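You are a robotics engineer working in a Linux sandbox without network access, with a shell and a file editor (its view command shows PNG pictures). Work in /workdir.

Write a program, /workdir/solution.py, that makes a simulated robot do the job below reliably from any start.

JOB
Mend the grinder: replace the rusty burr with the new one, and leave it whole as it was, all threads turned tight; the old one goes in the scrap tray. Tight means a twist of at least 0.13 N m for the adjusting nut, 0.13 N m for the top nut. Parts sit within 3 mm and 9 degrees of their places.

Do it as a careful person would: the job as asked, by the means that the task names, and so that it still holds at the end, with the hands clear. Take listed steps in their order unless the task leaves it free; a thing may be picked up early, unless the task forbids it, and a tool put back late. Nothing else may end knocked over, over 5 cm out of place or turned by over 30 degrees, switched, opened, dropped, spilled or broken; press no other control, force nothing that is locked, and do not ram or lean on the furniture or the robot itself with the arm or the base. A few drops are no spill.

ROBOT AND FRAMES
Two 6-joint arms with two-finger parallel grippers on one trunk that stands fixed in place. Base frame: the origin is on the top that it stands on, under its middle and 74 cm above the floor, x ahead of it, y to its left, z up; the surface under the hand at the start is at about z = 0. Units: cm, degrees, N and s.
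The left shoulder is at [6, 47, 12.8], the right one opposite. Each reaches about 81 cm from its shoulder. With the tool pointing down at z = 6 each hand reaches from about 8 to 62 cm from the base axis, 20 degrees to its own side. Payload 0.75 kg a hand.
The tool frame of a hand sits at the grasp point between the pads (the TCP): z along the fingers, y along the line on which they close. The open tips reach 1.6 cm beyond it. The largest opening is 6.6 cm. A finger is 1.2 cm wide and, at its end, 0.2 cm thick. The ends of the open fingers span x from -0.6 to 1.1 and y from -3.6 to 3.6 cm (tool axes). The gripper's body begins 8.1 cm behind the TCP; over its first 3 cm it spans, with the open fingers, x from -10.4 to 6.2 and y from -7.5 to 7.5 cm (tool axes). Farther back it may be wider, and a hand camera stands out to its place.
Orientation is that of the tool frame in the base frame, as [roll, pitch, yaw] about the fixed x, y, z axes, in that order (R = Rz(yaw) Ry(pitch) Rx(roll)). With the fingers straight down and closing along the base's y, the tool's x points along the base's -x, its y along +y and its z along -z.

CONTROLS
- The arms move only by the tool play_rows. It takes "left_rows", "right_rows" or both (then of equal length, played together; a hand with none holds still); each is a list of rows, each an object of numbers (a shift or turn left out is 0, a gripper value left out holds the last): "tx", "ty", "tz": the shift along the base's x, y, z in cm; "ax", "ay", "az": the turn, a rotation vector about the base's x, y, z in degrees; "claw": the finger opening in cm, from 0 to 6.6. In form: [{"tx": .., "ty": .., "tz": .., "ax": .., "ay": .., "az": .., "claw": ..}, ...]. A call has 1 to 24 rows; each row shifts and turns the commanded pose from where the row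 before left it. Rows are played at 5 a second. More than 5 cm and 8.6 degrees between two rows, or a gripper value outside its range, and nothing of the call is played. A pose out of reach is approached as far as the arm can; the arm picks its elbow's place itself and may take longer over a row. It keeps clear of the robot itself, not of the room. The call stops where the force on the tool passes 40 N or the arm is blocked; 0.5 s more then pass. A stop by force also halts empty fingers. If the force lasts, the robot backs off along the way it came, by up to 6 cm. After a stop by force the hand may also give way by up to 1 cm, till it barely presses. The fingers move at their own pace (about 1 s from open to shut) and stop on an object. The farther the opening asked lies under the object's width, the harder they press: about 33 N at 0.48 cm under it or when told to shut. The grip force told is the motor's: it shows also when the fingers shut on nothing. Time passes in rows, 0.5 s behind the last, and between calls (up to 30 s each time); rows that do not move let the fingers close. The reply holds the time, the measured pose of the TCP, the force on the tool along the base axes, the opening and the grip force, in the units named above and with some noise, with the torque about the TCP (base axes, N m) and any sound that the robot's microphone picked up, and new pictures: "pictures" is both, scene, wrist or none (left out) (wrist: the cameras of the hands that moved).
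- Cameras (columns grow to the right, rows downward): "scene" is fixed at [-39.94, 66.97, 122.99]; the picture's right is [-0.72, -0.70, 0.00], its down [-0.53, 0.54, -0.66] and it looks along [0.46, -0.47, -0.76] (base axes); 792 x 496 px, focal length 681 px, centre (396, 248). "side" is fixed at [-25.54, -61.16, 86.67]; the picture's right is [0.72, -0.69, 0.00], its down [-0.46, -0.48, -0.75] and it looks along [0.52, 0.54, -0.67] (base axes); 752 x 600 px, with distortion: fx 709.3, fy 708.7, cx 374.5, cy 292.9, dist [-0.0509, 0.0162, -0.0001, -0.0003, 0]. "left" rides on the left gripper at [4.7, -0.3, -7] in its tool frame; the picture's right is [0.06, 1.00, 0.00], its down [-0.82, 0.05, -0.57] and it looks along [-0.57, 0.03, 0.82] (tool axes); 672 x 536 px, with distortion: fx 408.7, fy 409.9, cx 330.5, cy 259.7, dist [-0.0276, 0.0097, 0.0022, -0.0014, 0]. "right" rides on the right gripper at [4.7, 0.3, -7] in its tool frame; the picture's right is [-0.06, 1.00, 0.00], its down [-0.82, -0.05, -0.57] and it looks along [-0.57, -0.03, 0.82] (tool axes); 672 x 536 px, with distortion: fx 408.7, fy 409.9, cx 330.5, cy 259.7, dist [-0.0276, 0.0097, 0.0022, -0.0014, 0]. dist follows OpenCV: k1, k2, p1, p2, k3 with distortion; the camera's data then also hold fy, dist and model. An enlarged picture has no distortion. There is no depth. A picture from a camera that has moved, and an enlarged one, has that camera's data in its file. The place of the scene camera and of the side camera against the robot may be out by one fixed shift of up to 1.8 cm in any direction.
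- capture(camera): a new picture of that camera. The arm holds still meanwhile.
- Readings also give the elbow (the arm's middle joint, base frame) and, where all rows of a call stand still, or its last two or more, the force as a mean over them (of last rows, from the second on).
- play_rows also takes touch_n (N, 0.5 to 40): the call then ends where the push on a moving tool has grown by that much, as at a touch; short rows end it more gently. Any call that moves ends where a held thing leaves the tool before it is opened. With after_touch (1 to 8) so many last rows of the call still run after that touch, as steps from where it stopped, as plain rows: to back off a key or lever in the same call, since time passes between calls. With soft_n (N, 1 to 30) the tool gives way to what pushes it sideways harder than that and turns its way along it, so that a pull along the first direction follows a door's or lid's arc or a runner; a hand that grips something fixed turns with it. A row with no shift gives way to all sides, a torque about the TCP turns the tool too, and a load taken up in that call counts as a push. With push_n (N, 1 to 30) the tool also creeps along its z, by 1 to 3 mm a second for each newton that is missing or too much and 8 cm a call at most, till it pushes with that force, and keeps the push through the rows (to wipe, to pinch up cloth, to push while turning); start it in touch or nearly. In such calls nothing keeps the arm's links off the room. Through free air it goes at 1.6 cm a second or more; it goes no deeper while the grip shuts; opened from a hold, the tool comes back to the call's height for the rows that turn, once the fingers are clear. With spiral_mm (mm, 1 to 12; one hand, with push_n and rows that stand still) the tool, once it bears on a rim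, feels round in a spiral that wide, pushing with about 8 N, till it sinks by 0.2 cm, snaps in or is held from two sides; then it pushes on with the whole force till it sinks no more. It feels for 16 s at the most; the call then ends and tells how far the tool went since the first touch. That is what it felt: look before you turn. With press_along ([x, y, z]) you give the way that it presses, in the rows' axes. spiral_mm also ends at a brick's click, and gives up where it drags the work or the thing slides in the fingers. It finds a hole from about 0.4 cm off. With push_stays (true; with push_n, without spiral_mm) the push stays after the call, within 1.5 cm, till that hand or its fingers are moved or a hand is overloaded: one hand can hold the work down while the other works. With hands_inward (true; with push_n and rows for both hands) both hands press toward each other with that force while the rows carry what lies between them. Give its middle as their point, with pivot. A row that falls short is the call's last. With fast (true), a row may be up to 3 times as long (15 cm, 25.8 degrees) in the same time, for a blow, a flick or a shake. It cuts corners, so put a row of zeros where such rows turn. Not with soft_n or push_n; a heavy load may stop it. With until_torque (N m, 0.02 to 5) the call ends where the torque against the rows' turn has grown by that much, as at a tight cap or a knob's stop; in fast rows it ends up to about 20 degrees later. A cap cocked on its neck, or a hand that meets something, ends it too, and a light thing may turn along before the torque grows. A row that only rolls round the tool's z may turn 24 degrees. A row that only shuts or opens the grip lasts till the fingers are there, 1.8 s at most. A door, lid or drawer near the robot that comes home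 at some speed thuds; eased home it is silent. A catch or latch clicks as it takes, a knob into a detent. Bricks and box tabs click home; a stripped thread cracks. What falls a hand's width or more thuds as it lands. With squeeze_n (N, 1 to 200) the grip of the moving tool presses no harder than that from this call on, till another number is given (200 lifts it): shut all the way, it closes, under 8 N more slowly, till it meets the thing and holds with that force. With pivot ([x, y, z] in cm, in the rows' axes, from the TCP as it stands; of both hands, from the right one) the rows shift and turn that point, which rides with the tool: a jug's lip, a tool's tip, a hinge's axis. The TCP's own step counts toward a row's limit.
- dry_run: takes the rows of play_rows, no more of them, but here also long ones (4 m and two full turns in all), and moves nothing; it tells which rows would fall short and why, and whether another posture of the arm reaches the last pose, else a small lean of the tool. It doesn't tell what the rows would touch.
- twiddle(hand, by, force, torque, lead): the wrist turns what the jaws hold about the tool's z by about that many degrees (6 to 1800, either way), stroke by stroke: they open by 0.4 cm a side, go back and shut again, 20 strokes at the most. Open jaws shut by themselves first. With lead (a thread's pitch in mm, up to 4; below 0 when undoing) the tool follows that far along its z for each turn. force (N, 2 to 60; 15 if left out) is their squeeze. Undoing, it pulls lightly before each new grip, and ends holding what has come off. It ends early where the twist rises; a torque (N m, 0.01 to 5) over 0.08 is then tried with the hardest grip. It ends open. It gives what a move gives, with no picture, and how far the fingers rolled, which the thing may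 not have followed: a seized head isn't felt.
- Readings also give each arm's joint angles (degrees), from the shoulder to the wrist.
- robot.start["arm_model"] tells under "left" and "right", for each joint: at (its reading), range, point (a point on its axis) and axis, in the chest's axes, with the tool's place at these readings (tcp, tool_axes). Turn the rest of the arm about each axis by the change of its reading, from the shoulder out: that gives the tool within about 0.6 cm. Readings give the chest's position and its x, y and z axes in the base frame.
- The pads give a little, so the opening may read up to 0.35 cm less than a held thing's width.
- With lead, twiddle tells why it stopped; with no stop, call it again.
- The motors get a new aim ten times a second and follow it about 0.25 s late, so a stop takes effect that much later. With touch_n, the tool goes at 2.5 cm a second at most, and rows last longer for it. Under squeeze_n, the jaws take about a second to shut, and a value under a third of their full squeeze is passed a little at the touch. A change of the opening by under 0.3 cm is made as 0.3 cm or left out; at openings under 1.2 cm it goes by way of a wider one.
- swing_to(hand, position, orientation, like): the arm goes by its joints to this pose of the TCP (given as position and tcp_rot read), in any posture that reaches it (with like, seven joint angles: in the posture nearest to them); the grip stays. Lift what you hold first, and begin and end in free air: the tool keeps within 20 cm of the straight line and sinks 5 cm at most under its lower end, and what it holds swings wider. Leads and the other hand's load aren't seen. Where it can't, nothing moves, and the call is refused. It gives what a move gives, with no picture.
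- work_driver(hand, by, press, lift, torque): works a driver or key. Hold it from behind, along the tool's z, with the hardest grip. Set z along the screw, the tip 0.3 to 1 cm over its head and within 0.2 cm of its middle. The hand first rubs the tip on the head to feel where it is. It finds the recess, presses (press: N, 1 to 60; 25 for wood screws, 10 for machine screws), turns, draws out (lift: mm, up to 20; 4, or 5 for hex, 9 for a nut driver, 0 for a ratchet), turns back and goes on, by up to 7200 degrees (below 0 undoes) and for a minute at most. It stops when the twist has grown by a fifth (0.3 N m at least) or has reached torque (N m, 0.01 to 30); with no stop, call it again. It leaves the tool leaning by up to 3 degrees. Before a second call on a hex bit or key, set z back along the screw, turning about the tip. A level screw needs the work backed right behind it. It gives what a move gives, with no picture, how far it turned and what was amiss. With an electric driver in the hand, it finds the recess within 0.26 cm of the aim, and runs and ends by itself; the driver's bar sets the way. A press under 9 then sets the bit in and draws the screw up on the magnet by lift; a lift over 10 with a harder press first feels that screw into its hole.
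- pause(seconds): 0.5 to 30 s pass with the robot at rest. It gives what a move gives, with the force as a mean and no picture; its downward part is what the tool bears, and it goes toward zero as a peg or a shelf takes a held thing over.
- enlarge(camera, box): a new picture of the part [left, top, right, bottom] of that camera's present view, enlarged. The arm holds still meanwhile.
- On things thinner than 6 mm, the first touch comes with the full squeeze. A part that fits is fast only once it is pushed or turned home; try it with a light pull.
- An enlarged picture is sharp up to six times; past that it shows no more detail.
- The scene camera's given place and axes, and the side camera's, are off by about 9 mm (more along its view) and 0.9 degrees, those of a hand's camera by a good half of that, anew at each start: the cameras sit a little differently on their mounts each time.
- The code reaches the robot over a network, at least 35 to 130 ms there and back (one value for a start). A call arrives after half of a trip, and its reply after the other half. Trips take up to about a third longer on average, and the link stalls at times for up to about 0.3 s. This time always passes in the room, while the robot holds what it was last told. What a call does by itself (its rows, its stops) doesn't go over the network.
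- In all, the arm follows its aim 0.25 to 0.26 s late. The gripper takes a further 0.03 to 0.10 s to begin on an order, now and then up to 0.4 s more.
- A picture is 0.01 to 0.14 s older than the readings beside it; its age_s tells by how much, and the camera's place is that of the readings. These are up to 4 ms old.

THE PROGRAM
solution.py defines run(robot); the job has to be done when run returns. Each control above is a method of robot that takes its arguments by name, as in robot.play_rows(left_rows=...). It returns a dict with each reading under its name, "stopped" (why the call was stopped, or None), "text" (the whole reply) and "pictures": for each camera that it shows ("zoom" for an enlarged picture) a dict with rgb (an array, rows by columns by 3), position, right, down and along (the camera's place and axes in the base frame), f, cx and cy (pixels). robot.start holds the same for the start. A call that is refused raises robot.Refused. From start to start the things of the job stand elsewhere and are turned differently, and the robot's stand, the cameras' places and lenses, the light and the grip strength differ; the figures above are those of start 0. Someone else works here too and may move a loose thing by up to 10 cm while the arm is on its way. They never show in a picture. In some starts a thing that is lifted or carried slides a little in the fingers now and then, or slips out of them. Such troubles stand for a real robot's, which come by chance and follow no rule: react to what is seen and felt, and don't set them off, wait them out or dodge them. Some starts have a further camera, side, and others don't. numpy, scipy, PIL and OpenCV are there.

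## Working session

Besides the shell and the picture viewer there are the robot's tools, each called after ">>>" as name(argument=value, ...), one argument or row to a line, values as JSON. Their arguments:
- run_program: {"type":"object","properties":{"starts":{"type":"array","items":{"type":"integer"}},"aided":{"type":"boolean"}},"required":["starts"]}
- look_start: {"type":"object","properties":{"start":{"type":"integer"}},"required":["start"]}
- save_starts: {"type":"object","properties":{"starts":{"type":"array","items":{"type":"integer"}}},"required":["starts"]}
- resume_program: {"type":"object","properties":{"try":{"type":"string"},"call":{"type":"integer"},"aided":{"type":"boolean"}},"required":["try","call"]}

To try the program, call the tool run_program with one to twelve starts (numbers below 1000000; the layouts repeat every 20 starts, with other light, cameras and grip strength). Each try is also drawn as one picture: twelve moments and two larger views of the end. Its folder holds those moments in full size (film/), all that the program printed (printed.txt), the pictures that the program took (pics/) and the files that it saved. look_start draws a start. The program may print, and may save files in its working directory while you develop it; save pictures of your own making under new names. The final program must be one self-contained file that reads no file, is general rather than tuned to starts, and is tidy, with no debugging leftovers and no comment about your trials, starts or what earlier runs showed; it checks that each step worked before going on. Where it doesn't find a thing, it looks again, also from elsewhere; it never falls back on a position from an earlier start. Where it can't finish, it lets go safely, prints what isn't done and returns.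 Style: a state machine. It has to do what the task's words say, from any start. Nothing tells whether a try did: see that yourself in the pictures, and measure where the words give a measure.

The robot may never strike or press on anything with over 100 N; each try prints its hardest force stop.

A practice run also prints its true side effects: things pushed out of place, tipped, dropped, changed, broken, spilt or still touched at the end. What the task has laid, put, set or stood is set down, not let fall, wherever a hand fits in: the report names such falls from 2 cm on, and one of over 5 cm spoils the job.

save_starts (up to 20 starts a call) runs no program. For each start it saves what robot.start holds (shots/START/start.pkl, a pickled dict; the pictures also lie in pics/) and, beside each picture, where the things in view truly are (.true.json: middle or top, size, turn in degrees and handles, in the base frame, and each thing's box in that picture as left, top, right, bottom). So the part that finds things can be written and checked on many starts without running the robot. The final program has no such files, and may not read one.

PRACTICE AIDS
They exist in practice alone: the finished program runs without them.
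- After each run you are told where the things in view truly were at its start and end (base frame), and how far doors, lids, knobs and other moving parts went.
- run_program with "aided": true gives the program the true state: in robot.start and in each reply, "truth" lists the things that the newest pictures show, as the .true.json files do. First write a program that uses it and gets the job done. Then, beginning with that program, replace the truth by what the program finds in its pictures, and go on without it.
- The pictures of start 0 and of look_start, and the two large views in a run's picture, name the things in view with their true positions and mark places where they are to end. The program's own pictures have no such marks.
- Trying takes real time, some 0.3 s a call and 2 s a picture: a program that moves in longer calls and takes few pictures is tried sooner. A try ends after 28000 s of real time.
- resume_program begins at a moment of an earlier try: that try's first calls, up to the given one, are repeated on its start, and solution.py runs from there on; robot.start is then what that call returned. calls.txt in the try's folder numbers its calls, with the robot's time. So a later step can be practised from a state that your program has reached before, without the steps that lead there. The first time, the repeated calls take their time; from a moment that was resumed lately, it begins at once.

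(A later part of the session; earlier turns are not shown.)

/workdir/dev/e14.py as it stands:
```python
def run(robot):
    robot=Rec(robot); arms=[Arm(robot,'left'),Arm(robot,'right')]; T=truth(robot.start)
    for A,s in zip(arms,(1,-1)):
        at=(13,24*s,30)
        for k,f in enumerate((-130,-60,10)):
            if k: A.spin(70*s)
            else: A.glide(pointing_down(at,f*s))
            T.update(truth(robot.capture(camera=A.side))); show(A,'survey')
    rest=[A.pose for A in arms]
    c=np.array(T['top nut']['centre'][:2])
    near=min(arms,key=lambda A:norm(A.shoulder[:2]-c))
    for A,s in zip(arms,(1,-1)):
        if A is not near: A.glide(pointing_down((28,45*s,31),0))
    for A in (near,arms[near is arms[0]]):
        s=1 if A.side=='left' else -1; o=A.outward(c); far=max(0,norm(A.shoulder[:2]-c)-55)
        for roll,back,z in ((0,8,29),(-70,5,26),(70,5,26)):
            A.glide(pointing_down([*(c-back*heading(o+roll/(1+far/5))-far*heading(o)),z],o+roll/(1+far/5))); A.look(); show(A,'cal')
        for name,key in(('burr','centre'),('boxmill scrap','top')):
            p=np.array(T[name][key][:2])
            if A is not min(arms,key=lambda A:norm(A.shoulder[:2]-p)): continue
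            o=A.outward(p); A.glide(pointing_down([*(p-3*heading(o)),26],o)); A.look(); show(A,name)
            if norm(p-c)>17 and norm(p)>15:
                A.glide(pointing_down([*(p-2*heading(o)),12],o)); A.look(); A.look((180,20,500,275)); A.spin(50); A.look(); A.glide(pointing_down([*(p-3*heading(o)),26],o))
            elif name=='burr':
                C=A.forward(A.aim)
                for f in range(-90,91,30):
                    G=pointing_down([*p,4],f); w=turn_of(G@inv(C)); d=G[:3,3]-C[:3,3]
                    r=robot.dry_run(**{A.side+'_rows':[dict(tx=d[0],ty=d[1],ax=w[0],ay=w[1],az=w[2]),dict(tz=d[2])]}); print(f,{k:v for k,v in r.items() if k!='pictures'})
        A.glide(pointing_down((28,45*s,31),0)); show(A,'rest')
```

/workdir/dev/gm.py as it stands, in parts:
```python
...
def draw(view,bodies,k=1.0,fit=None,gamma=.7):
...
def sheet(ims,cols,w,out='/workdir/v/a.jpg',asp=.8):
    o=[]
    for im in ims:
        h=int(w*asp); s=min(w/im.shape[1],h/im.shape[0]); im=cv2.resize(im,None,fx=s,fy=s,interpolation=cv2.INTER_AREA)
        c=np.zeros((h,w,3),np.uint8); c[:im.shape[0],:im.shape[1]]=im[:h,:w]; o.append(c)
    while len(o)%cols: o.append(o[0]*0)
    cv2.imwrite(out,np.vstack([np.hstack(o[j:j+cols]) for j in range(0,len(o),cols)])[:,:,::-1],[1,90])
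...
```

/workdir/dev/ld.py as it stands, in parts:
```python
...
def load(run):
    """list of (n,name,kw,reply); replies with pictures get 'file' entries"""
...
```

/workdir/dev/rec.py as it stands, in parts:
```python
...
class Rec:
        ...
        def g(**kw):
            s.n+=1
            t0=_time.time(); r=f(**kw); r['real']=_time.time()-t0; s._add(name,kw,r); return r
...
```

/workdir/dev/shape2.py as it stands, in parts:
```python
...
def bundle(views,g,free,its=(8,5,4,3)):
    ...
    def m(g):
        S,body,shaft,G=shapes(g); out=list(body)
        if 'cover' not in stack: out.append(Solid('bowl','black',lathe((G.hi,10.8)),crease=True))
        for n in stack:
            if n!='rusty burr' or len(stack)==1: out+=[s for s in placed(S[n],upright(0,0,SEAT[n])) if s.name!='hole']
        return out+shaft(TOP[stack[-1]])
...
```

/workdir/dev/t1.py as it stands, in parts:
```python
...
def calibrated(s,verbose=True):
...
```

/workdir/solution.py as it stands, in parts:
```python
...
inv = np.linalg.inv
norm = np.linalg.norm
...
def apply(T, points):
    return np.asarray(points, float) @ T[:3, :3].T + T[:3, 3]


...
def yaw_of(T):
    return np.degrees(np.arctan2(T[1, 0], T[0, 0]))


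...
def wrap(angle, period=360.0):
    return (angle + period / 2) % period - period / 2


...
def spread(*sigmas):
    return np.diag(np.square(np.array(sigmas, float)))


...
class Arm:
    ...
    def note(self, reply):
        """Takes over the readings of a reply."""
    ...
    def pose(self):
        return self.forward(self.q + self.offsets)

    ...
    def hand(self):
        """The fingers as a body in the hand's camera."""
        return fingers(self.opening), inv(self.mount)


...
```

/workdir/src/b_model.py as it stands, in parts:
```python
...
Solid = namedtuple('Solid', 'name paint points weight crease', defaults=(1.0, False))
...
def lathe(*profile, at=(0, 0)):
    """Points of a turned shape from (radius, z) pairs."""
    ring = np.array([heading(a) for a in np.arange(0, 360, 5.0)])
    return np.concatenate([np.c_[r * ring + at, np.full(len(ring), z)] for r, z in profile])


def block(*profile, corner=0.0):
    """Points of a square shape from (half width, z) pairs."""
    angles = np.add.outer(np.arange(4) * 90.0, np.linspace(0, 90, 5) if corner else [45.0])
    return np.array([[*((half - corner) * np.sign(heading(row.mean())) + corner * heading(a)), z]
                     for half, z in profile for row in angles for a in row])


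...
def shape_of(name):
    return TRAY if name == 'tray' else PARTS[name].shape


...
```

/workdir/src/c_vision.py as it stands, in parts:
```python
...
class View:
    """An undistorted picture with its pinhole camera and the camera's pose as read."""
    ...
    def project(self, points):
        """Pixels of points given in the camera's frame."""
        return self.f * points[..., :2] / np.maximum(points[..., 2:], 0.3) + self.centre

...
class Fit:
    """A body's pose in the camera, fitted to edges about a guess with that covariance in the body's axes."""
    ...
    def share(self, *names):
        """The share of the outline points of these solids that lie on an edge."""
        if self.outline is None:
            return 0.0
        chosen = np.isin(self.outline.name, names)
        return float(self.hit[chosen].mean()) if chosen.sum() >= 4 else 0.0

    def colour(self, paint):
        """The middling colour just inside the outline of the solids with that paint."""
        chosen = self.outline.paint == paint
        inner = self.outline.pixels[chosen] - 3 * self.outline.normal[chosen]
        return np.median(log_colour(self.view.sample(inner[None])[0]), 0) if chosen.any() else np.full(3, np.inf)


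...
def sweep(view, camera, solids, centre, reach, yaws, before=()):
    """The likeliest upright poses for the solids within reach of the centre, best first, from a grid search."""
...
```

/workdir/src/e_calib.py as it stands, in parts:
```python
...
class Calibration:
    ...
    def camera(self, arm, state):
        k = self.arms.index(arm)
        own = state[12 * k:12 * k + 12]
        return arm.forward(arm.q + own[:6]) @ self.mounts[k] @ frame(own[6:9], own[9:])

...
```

View /workdir/v/a.jpg

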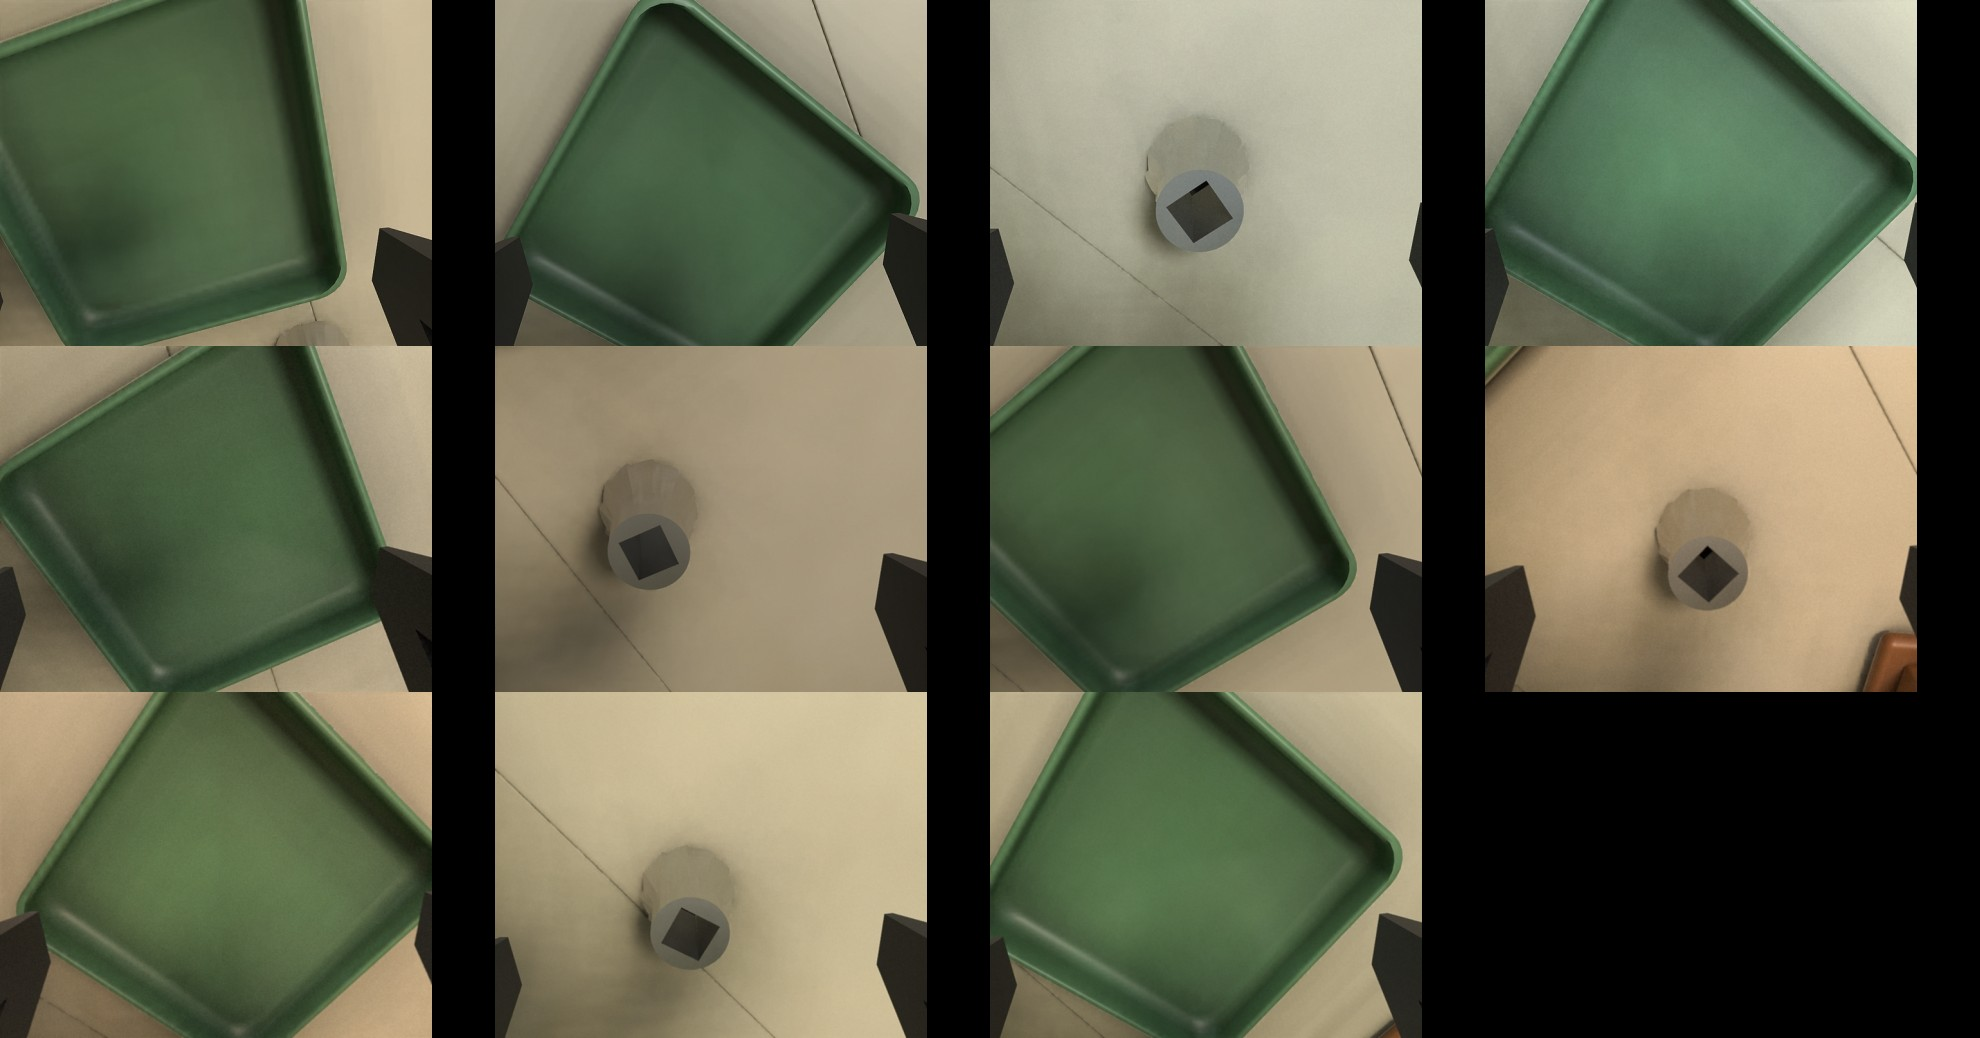

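```bash
cd /workdir && cat > dev/t3.py <<'E'
from t1 import *
ims=[]; obs=[]
for s in (8,13,4,1):
    arms,T,shots,cal=calibrated(s,False); c=T['burr']
    for a,st,p in shots[6:]:
        a.note(st); v=View(pic(p))
        if a.pose[2,3]>16 or norm(a.pose[:2,3]-c['centre'][:2])>5: continue
        t0=time.time(); C=sweep(v,a.camera,shape_of('burr'),(*c['centre'][:2],0),2.5,np.arange(0,90,10),[a.hand()]); 
        f=Fit(v,shape_of('burr'),inv(a.camera)@C[0],spread(.3,.3,.3,.5,.5,6),8*v.f/409,before=[a.hand()]); W=a.camera@f.pose
        print(s,'%.2f %.1fs'%(f.support,time.time()-t0),[round(f.share(n),2) for n in('cone','neck','face','hole')],W[:3,3]-[*c['centre'][:2],0],wrap(yaw_of(W)-c['yaw'],90).round(1),np.exp(f.colour('steel')))
        if 'zoom' in p['file']:
            q=v.project(apply(f.pose,(0,0,2))).astype(int); ims.append(draw(v,None,3,f)[3*(q[1]-150):3*(q[1]+150),3*(q[0]-130):3*(q[0]+130)])
print(c)
sheet(ims,4,495,asp=1.15)
E
python dev/t3.py; sed -n 1,200p dev/shape2.py | head -90
```

```text
13 0.91 1.6s [0.59, 0.0, 0.97, 1.0] [ 0.11  0.21 -0.07] 0.2 [41.22  0.95  1.07]
13 0.70 1.6s [0.3, 0.0, 0.99, 0.53] [ 0.1   0.2  -0.02] 4.1 [39.81  0.96  1.08]
13 0.81 1.7s [0.56, 0.0, 0.98, 0.71] [ 0.12  0.2  -0.1 ] 3.4 [34.42  0.95  1.13]
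1 0.93 1.0s [0.72, 0.0, 0.97, 1.0] [-0.37  0.18  0.08] -0.2 [36.52  1.19  1.24]
1 0.77 1.1s [0.4, 0.0, 0.97, 0.7] [-0.36  0.2   0.22] 2.2 [37.18  1.2   1.24]
1 0.88 1.3s [0.58, 0.0, 0.95, 0.96] [-0.37  0.18  0.04] 2.5 [31.53  1.19  1.26]
{'name': 'burr', 'centre': [33.4, -6.4, 1.8], 'size': [3.5, 3.5, 3.6], 'yaw': -171.0, 'tilt': 0, 'foot_top_z': [0.0, 3.6]}
from vw import *
import sys
def bundle(views,g,free,its=(8,5,4,3)):
    for reach in its:
        data=[]
        for w in views:
            m=w['model'](g); k=max(1,w['v'].f/900)
            f=Fit(w['v'],m,w['P'],spread(*w['sp']),reach*k,before=w['before']); w['P']=f.pose; w['fit']=f
            o=Outline(w['v'],[(m,f.pose),*w['before']],traced=[0]); off,q=o.search(reach*k); data.append((o,o.pixels+off[:,None]*o.normal,q,k))
        def res(g,w,d,x):
            o,t,q,k=d; m=w['model'](g); base=np.cumsum([0]+[len(s.points) for s in m]); A=np.concatenate([s.points for s in m]); r=o.rows; b=base[r[:,0].astype(int)]
            p=A[b+r[:,8].astype(int)]*(1-r[:,10:11])+A[b+r[:,9].astype(int)]*r[:,10:11]
            return np.sum((w['v'].project(apply(w['P']@frame(x[:3],x[3:]),p))-t)*o.normal,1)/k
        n=len(free); N=n+6*len(views); Js=[]; r0=[]; W=[]
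        for k,(w,d) in enumerate(zip(views,data)):
            r=res(g,w,d,np.zeros(6)); J=np.zeros((len(r),N))
            for i,p in enumerate(free): J[:,i]=(res({**g,p:g[p]+1e-3},w,d,np.zeros(6))-r)/1e-3
            for i in range(6): J[:,n+6*k+i]=(res(g,w,d,np.eye(6)[i]*1e-3)-r)/1e-3
            Js.append(J); r0.append(r); W.append(d[2]*d[0].weight)
        J=np.concatenate(Js); r0=np.concatenate(r0); W=np.concatenate(W); x=np.zeros(N)
        pri=np.r_[np.full(n,.2),np.concatenate([w['sp'] for w in views])]**-2.
        for s in np.array([.7,.5,.4,.3,.25,.2])*reach:
            ww=W/(1+((r0+J@x)/s)**2)/2; H=J.T@(ww[:,None]*J)+np.diag(pri); x=-np.linalg.solve(H,J.T@(ww*r0))
        g={**g,**{p:round(g[p]+x[i],3) for i,p in enumerate(free)}}
        for k,w in enumerate(views): w['P']=w['P']@frame(x[n+6*k:n+6*k+3],x[n+6*k+3:n+6*k+6])
        print(reach,np.mean([w['fit'].support for w in views]).round(3),flush=True)
    sd=np.sqrt(np.diag(inv(H))); print(' '.join(f'{p}={g[p]}({sd[i]:.2f})' for i,p in enumerate(free)))
    return g
g0=dict(cr=5,cz0=.5,cz1=.8,c2z=1.66,c3z=2.2,br=1.55,bz=2.5,ch=.65,ar=2.07,ah=.65,az=1.1,lr=1.4,lh=.44,lz=.9,hr=1.3,hh=.44,amp=.7,x0=1.1,per=7.4,aw=.55,at=.3,dr=1.,kx=8.51,kr=1.27,kz0=2.16,kz1=3.32,kz2=3.73,
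  nr=1.25,nz=1.23,nz2=1.77,ur=1.75,un=1.2,uz=2.1,uh=.65,uz0=.2,tr=.3,tz=18.5,sq=.4,sz=17.15,th=.6,thz=15.,hi=4.65,hz0=10.,hop=5.005,fw=6.705,f0=.1,f1=1.,pw=6.355,p0=6.82,p1=7.36)
def shapes(g):
    g=type('G',(),g)
    xs=np.linspace(1.1,7.9,10); ys=g.amp*np.sin((xs-g.x0)/g.per*2*np.pi); sl=np.gradient(ys,xs); nx,ny=-sl/np.hypot(1,sl),1/np.hypot(1,sl)
    cuts=[[(x+s*a,y+s*b,z) for s in(-g.aw,g.aw) for z in(0,g.at)] for x,y,a,b in zip(xs,ys,nx,ny)]
    burr=lambda n,p:[Solid(n,p,lathe((g.ur,0),(g.ur,g.uz0),(g.un,g.uz))),Solid(n,p,lathe((g.un,g.uz),(g.un,3.6))),Solid(n,p,lathe((g.un,3.6)),crease=True),Solid('hole','black',block((g.uh,3.6)),crease=True)]
    S={'burr':burr('burr','steel'),'rusty burr':burr('rusty burr','rust'),
    'cover':[Solid('cover','red',lathe((g.cr,g.cz0),(g.cr,g.cz1),(3.9,g.c2z),(3,g.c3z))),Solid('boss','red',lathe((g.br,g.bz),(g.br,3.65)),.3,True),Solid('hole','steel',lathe((g.ch,3.7)),crease=True)],
    'adjusting nut':[Solid('adjusting nut','brass',lathe((g.ar,0),(g.ar,g.az))),Solid('adjusting nut','brass',lathe((g.ar,g.az)),crease=True),Solid('hole','brass',lathe((g.ah,g.az)),.5,crease=True)],
    'collar':[Solid('collar','blue',lathe((g.lr,0),(g.lr,g.lz))),Solid('collar','blue',lathe((g.lr,g.lz)),crease=True),Solid('hole','black',block((g.lh,g.lz)),crease=True)],
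    'crank':[Solid('arm','iron',a+b) for a,b in zip(cuts,cuts[1:])]+[Solid('arm','iron',lathe((g.dr,0),(g.dr,g.at),at=(g.kx,0))),Solid('hub','iron',lathe((g.hr,0),(g.hr,1.4))),Solid('hole','black',block((g.hh,1.4)),crease=True),
             Solid('stem','wood',lathe((.55,.3),(.65,1.9),at=(g.kx,0)),0),Solid('knob','wood',lathe((.8,1.7),(g.kr,g.kz0),(g.kr,g.kz1),(.8,g.kz2),at=(g.kx,0)))],
    'top nut':[Solid('top nut','brass',lathe((g.nr,0),(g.nr,g.nz),(.9,g.nz2),(.35,1.98)))]}
    body=[Solid('foot','wood',block((g.fw,g.f0),(g.fw,g.f1),corner=0.25)),Solid('box','wood',block((5.75,0.9),(5.75,6.6)),0),Solid('plate','wood',block((g.pw,g.p0),(g.pw,g.p1),corner=0.25)),
        Solid('throat','iron',lathe((3,7.4),(4.8,10)),0),Solid('hopper','iron',lathe((g.hop,g.hz0),(g.hop,10.8)))]
    def shaft(z):
        out=[]
        if z<15: out.append(Solid('thread','steel',lathe((g.th,z),(g.th,g.thz))))
        if z<17: out.append(Solid('square','steel',block((g.sq,max(z,15)),(g.sq,g.sz)),.5))
        if z<18: out.append(Solid('tip','steel',lathe((g.tr,17.4),(g.tr,g.tz),(.21,18.6))))
        return out
    return S,body,shaft,g
SEAT.update({'burr':8.2,'rusty burr':8.2}); TOP={'rusty burr':11.8,'cover':14,'adjusting nut':15.1,'collar':16,'crank':17.4,'top nut':19.4}
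def whole(stack):
    def m(g):
        S,body,shaft,G=shapes(g); out=list(body)
        if 'cover' not in stack: out.append(Solid('bowl','black',lathe((G.hi,10.8)),crease=True))
        for n in stack:
            if n!='rusty burr' or len(stack)==1: out+=[s for s in placed(S[n],upright(0,0,SEAT[n])) if s.name!='hole']
        return out+shaft(TOP[stack[-1]])
    return m
def part(n): return lambda g:shapes(g)[0][n]
if __name__=='__main__':
    ALL=list(TOP); views=[]
    def add(w,model,W,sp,first):
        v=View(pic(w['p'])); P=inv(w['cam'])@W; bf=[w['hand']]
        P=Fit(v,model(g0),P,spread(*sp),first*v.f/409,before=bf).pose
        views.append(dict(v=v,P=P,before=bf,model=model,sp=sp,key=w['key']))
    V=views_of('011_start3',99)
    for k in(3,6,9): add(V[k],whole(ALL),V[k]['G'],[.3,.3,.3,1,1,1],8)
    V=views_of('012_start3',165)
    V=views_of('015_start3',213)
    for k in(183,184,189,190,194,195): add(V[k],whole(ALL[:4]),V[k]['G'],[.3,.3,.3,.5,.5,.5],6)
    for k in(231,232,236,237,242,243): add(V[k],whole(ALL[:3]),V[k]['G'],[.3,.3,.3,.5,.5,.5],6)
    t=V[179]['truth']['grinder crank']; a=t['yaw']; print(t); add(V[176],part('crank'),upright(*(np.array(t['centre'][:2])-4.25*heading(a)),0,a),[.5,.5,.5,1,1,5],20)
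    t=V[227]['truth']['locking collar']; add(V[224],part('collar'),upright(*t['centre'][:2],0,t['yaw']),[.5,.5,.5,1,1,3],20)
    V=views_of('016_start3',462)
    for k in(459,460,465,466,470,471): add(V[k],whole(ALL[:2]),V[k]['G'],[.3,.3,.3,.5,.5,.5],6)
    for k in(527,528,532,533,538,539): add(V[k],whole(ALL[:1]),V[k]['G'],[.3,.3,.3,.5,.5,.5],6)
    add(V[453],part('adjusting nut'),upright(2.5,22.5),[.5,.5,.5,1,1,.1],20)
    add(V[441],part('adjusting nut'),upright(26.8,10.9,19.9),[.3,.3,.3,1,1,.1],12)
    add(V[521],part('cover'),upright(30.5,39.8),[.5,.5,.5,1,1,.1],20)
    add(V[509],part('cover'),upright(26.8,11,20.2),[.5,.5,.5,1,1,.1],20)
    add(V[509],part('burr'),upright(12.9,-10,0,-121),[.5,.5,.5,1,1,2],6)
    g=bundle(views,g0,[k for k in g0 if k not in('az','lz','cr')],(5,4,3,3))
    print([(w['key'][1],round(w['fit'].support,2)) for w in views])
    pickle.dump(g,open('g.pkl','wb'))
    ims=[draw(w['v'],None,1,w['fit']) for w in views]
    sheet([ims[i] for i in(2,4,10,15,16,18,23,24,26,29,30,32)],4,500)
```

View /workdir/v/a.jpg

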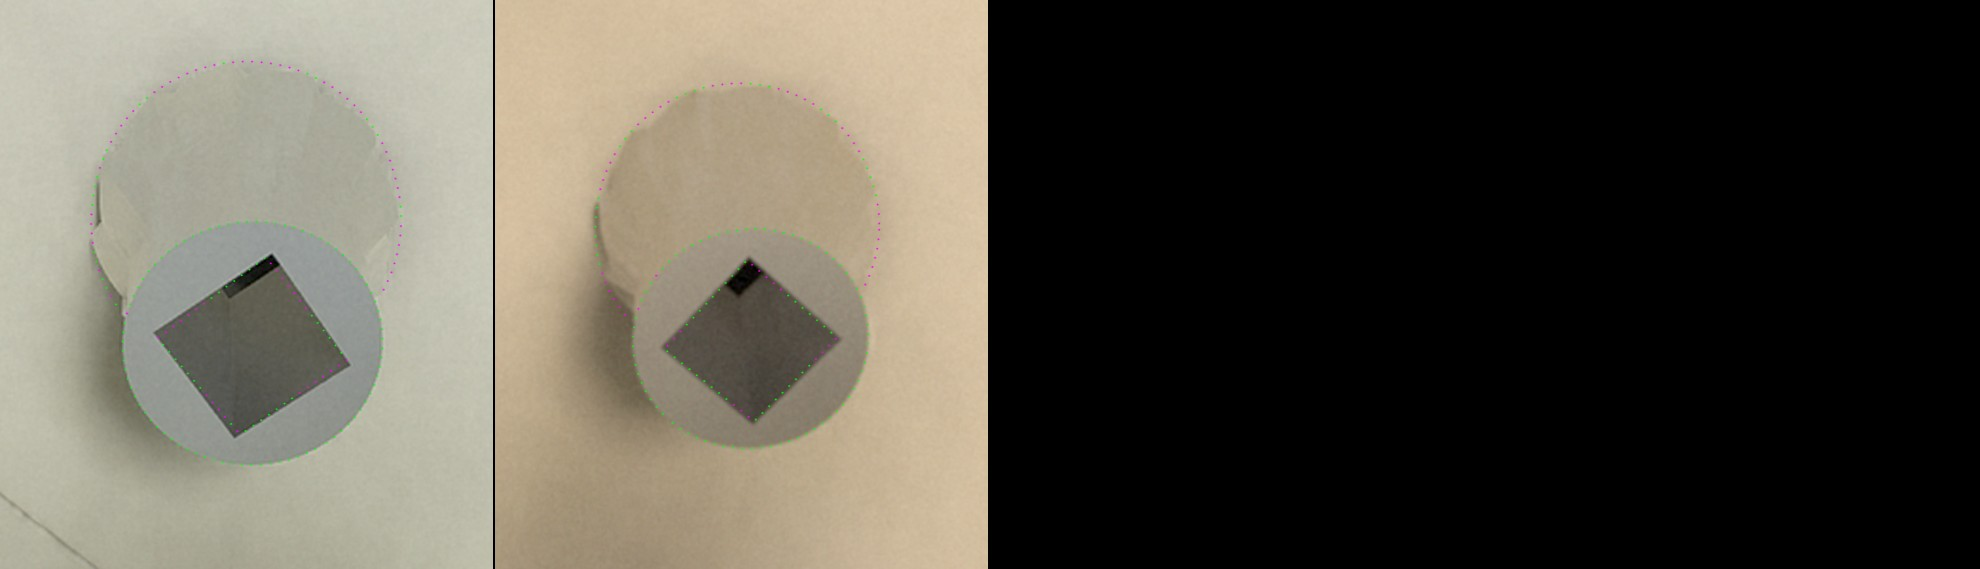

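```bash
cd /workdir && python -c "
import pickle;print(pickle.load(open('dev/g.pkl','rb')))"; cat > dev/t4.py <<'E'
from t1 import *
src=open('/workdir/dev/shape2.py').read(); exec(src[src.index('def bundle'):src.index('g0=dict')])
def burr(g): return [Solid('cone','steel',lathe((g['ur'],0),(g['ur'],0.3),(g['un'],2.0)),.3),Solid('neck','steel',lathe((g['un'],2.0),(g['un'],3.6)),.5),Solid('face','steel',lathe((g['un'],3.6)),1,True),Solid('hole','black',block((g['uh'],3.6)),1,True)]
def tray(g): return [Solid('tray','green',block((g['t0'],0),(g['t1'],g['tz']),(g['t1'],2.2),corner=g['tc']))]
gb=dict(ur=1.72,un=1.25,uh=.69); gt=dict(t0=5.2,t1=5.5,tz=2.,tc=1.); VB=[];VT=[]
for s in (0,14,8,13,4,9,1,6):
    arms,T,shots,cal=calibrated(s,False)
    for a,st,p in shots[6:]:
        a.note(st)
        if a.pose[2,3]>16: continue
        v=View(pic(p))
        for name,key,m,g,L in(('burr','centre',burr,gb,VB),('boxmill scrap','top',tray,gt,VT)):
            c=T[name]
            if norm(a.pose[:2,3]-c[key][:2])>6.5 or (name!='burr' and 'zoom' in p['file']): continue
            C=sweep(v,a.camera,m(g),(*c[key][:2],0),2.5,np.arange(0,90,10),[a.hand()])
            sp=(.3,.3,.1,.4,.4,6); f=Fit(v,m(g),inv(a.camera)@C[0],spread(*sp),8*v.f/409,before=[a.hand()]); W=a.camera@f.pose
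            print(s,name,'%.2f'%f.support,W[:3,3]-[*c[key][:2],0],wrap(yaw_of(W)-c.get('yaw',0),90).round(1))
            if f.support>.4: L.append(dict(v=v,P=f.pose,before=[a.hand()],model=m,sp=sp))
bundle(VB,gb,list(gb),(5,4,3,3)); bundle(VT,gt,list(gt),(8,5,4,3,3))
sheet([draw(w['v'],None,1,w['fit']) for w in VT[:6]],3,600)
E
python dev/t4.py
```

```text
{'cr': 5, 'cz0': np.float64(0.62), 'cz1': np.float64(0.784), 'c2z': np.float64(1.66), 'c3z': np.float64(2.2), 'br': np.float64(1.575), 'bz': np.float64(2.223), 'ch': np.float64(0.655), 'ar': np.float64(2.097), 'ah': np.float64(0.664), 'az': 1.1, 'lr': np.float64(1.403), 'lh': np.float64(0.439), 'lz': 0.9, 'hr': np.float64(1.379), 'hh': np.float64(0.464), 'amp': np.float64(0.71), 'x0': np.float64(1.274), 'per': np.float64(7.197), 'aw': np.float64(0.561), 'at': np.float64(0.35), 'dr': np.float64(0.974), 'kx': np.float64(8.511), 'kr': np.float64(1.272), 'kz0': np.float64(2.129), 'kz1': np.float64(3.267), 'kz2': np.float64(3.694), 'nr': np.float64(1.225), 'nz': np.float64(1.145), 'nz2': np.float64(1.765), 'ur': np.float64(1.668), 'un': np.float64(1.26), 'uz': np.float64(1.737), 'uh': np.float64(0.65), 'uz0': np.float64(0.655), 'tr': np.float64(0.3), 'tz': np.float64(18.471), 'sq': np.float64(0.404), 'sz': np.float64(17.268), 'th': np.float64(0.604), 'thz': np.float64(14.846), 'hi': np.float64(4.634), 'hz0': np.float64(9.988), 'hop': np.float64(4.993), 'fw': np.float64(6.676), 'f0': np.float64(-0.147), 'f1': np.float64(1.143), 'pw': np.float64(6.36), 'p0': np.float64(6.995), 'p1': np.float64(7.318)}
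0 boxmill scrap 0.93 [ 0.52 -0.57 -0.29] -0.2
0 boxmill scrap 0.74 [ 0.79 -0.7  -0.21] -1.0
14 boxmill scrap 0.93 [-0.01  0.37  0.03] -0.8
14 boxmill scrap 0.90 [ 0.05  0.38 -0.01] -1.0
13 burr 0.95 [ 0.09  0.2  -0.05] 0.5
13 burr 0.92 [ 0.09  0.2  -0.04] 0.3
13 burr 0.96 [ 0.11  0.18 -0.06] 0.4
13 boxmill scrap 0.96 [ 0.23  0.19 -0.09] 0.3
13 boxmill scrap 0.94 [ 0.24  0.17 -0.12] 0.2
4 boxmill scrap 0.97 [-0.67  0.44  0.09] 0.6
4 boxmill scrap 0.94 [-0.64  0.42  0.  ] 0.6
9 burr 0.98 [-0.03 -0.18 -0.01] 0.0
9 burr 0.93 [-0.04 -0.19  0.02] 0.3
9 burr 0.97 [ 0.02 -0.18 -0.03] -0.1
9 boxmill scrap 0.96 [-0.16 -0.24 -0.29] -0.3
9 boxmill scrap 0.87 [-0.06 -0.26 -0.26] -0.3
1 burr 0.96 [-0.36  0.2   0.01] 0.7
1 burr 0.94 [-0.35  0.23  0.11] 0.2
1 burr 0.97 [-0.38  0.18  0.01] 0.3
1 boxmill scrap 0.97 [-0.34  0.12  0.07] -0.3
1 boxmill scrap 0.93 [-0.19  0.45 -0.32] -0.2
6 burr 0.96 [-0.23  0.04 -0.04] -0.5
6 burr 0.92 [-0.22  0.06 -0.01] -0.4
6 burr 0.94 [-0.24  0.02 -0.06] -0.1
6 boxmill scrap 0.94 [-0.18 -0.01 -0.05] -0.5
6 boxmill scrap 0.92 [-0.18 -0.   -0.09] -0.5
5 0.947
4 0.956
3 0.957
3 0.957
ur=1.708(0.01) un=1.252(0.00) uh=0.684(0.00)
8 0.938
5 0.975
4 0.976
3 0.977
3 0.977
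t0=5.2(0.20) t1=5.49(0.01) tz=1.589(0.12) tc=1.18(0.02)
```

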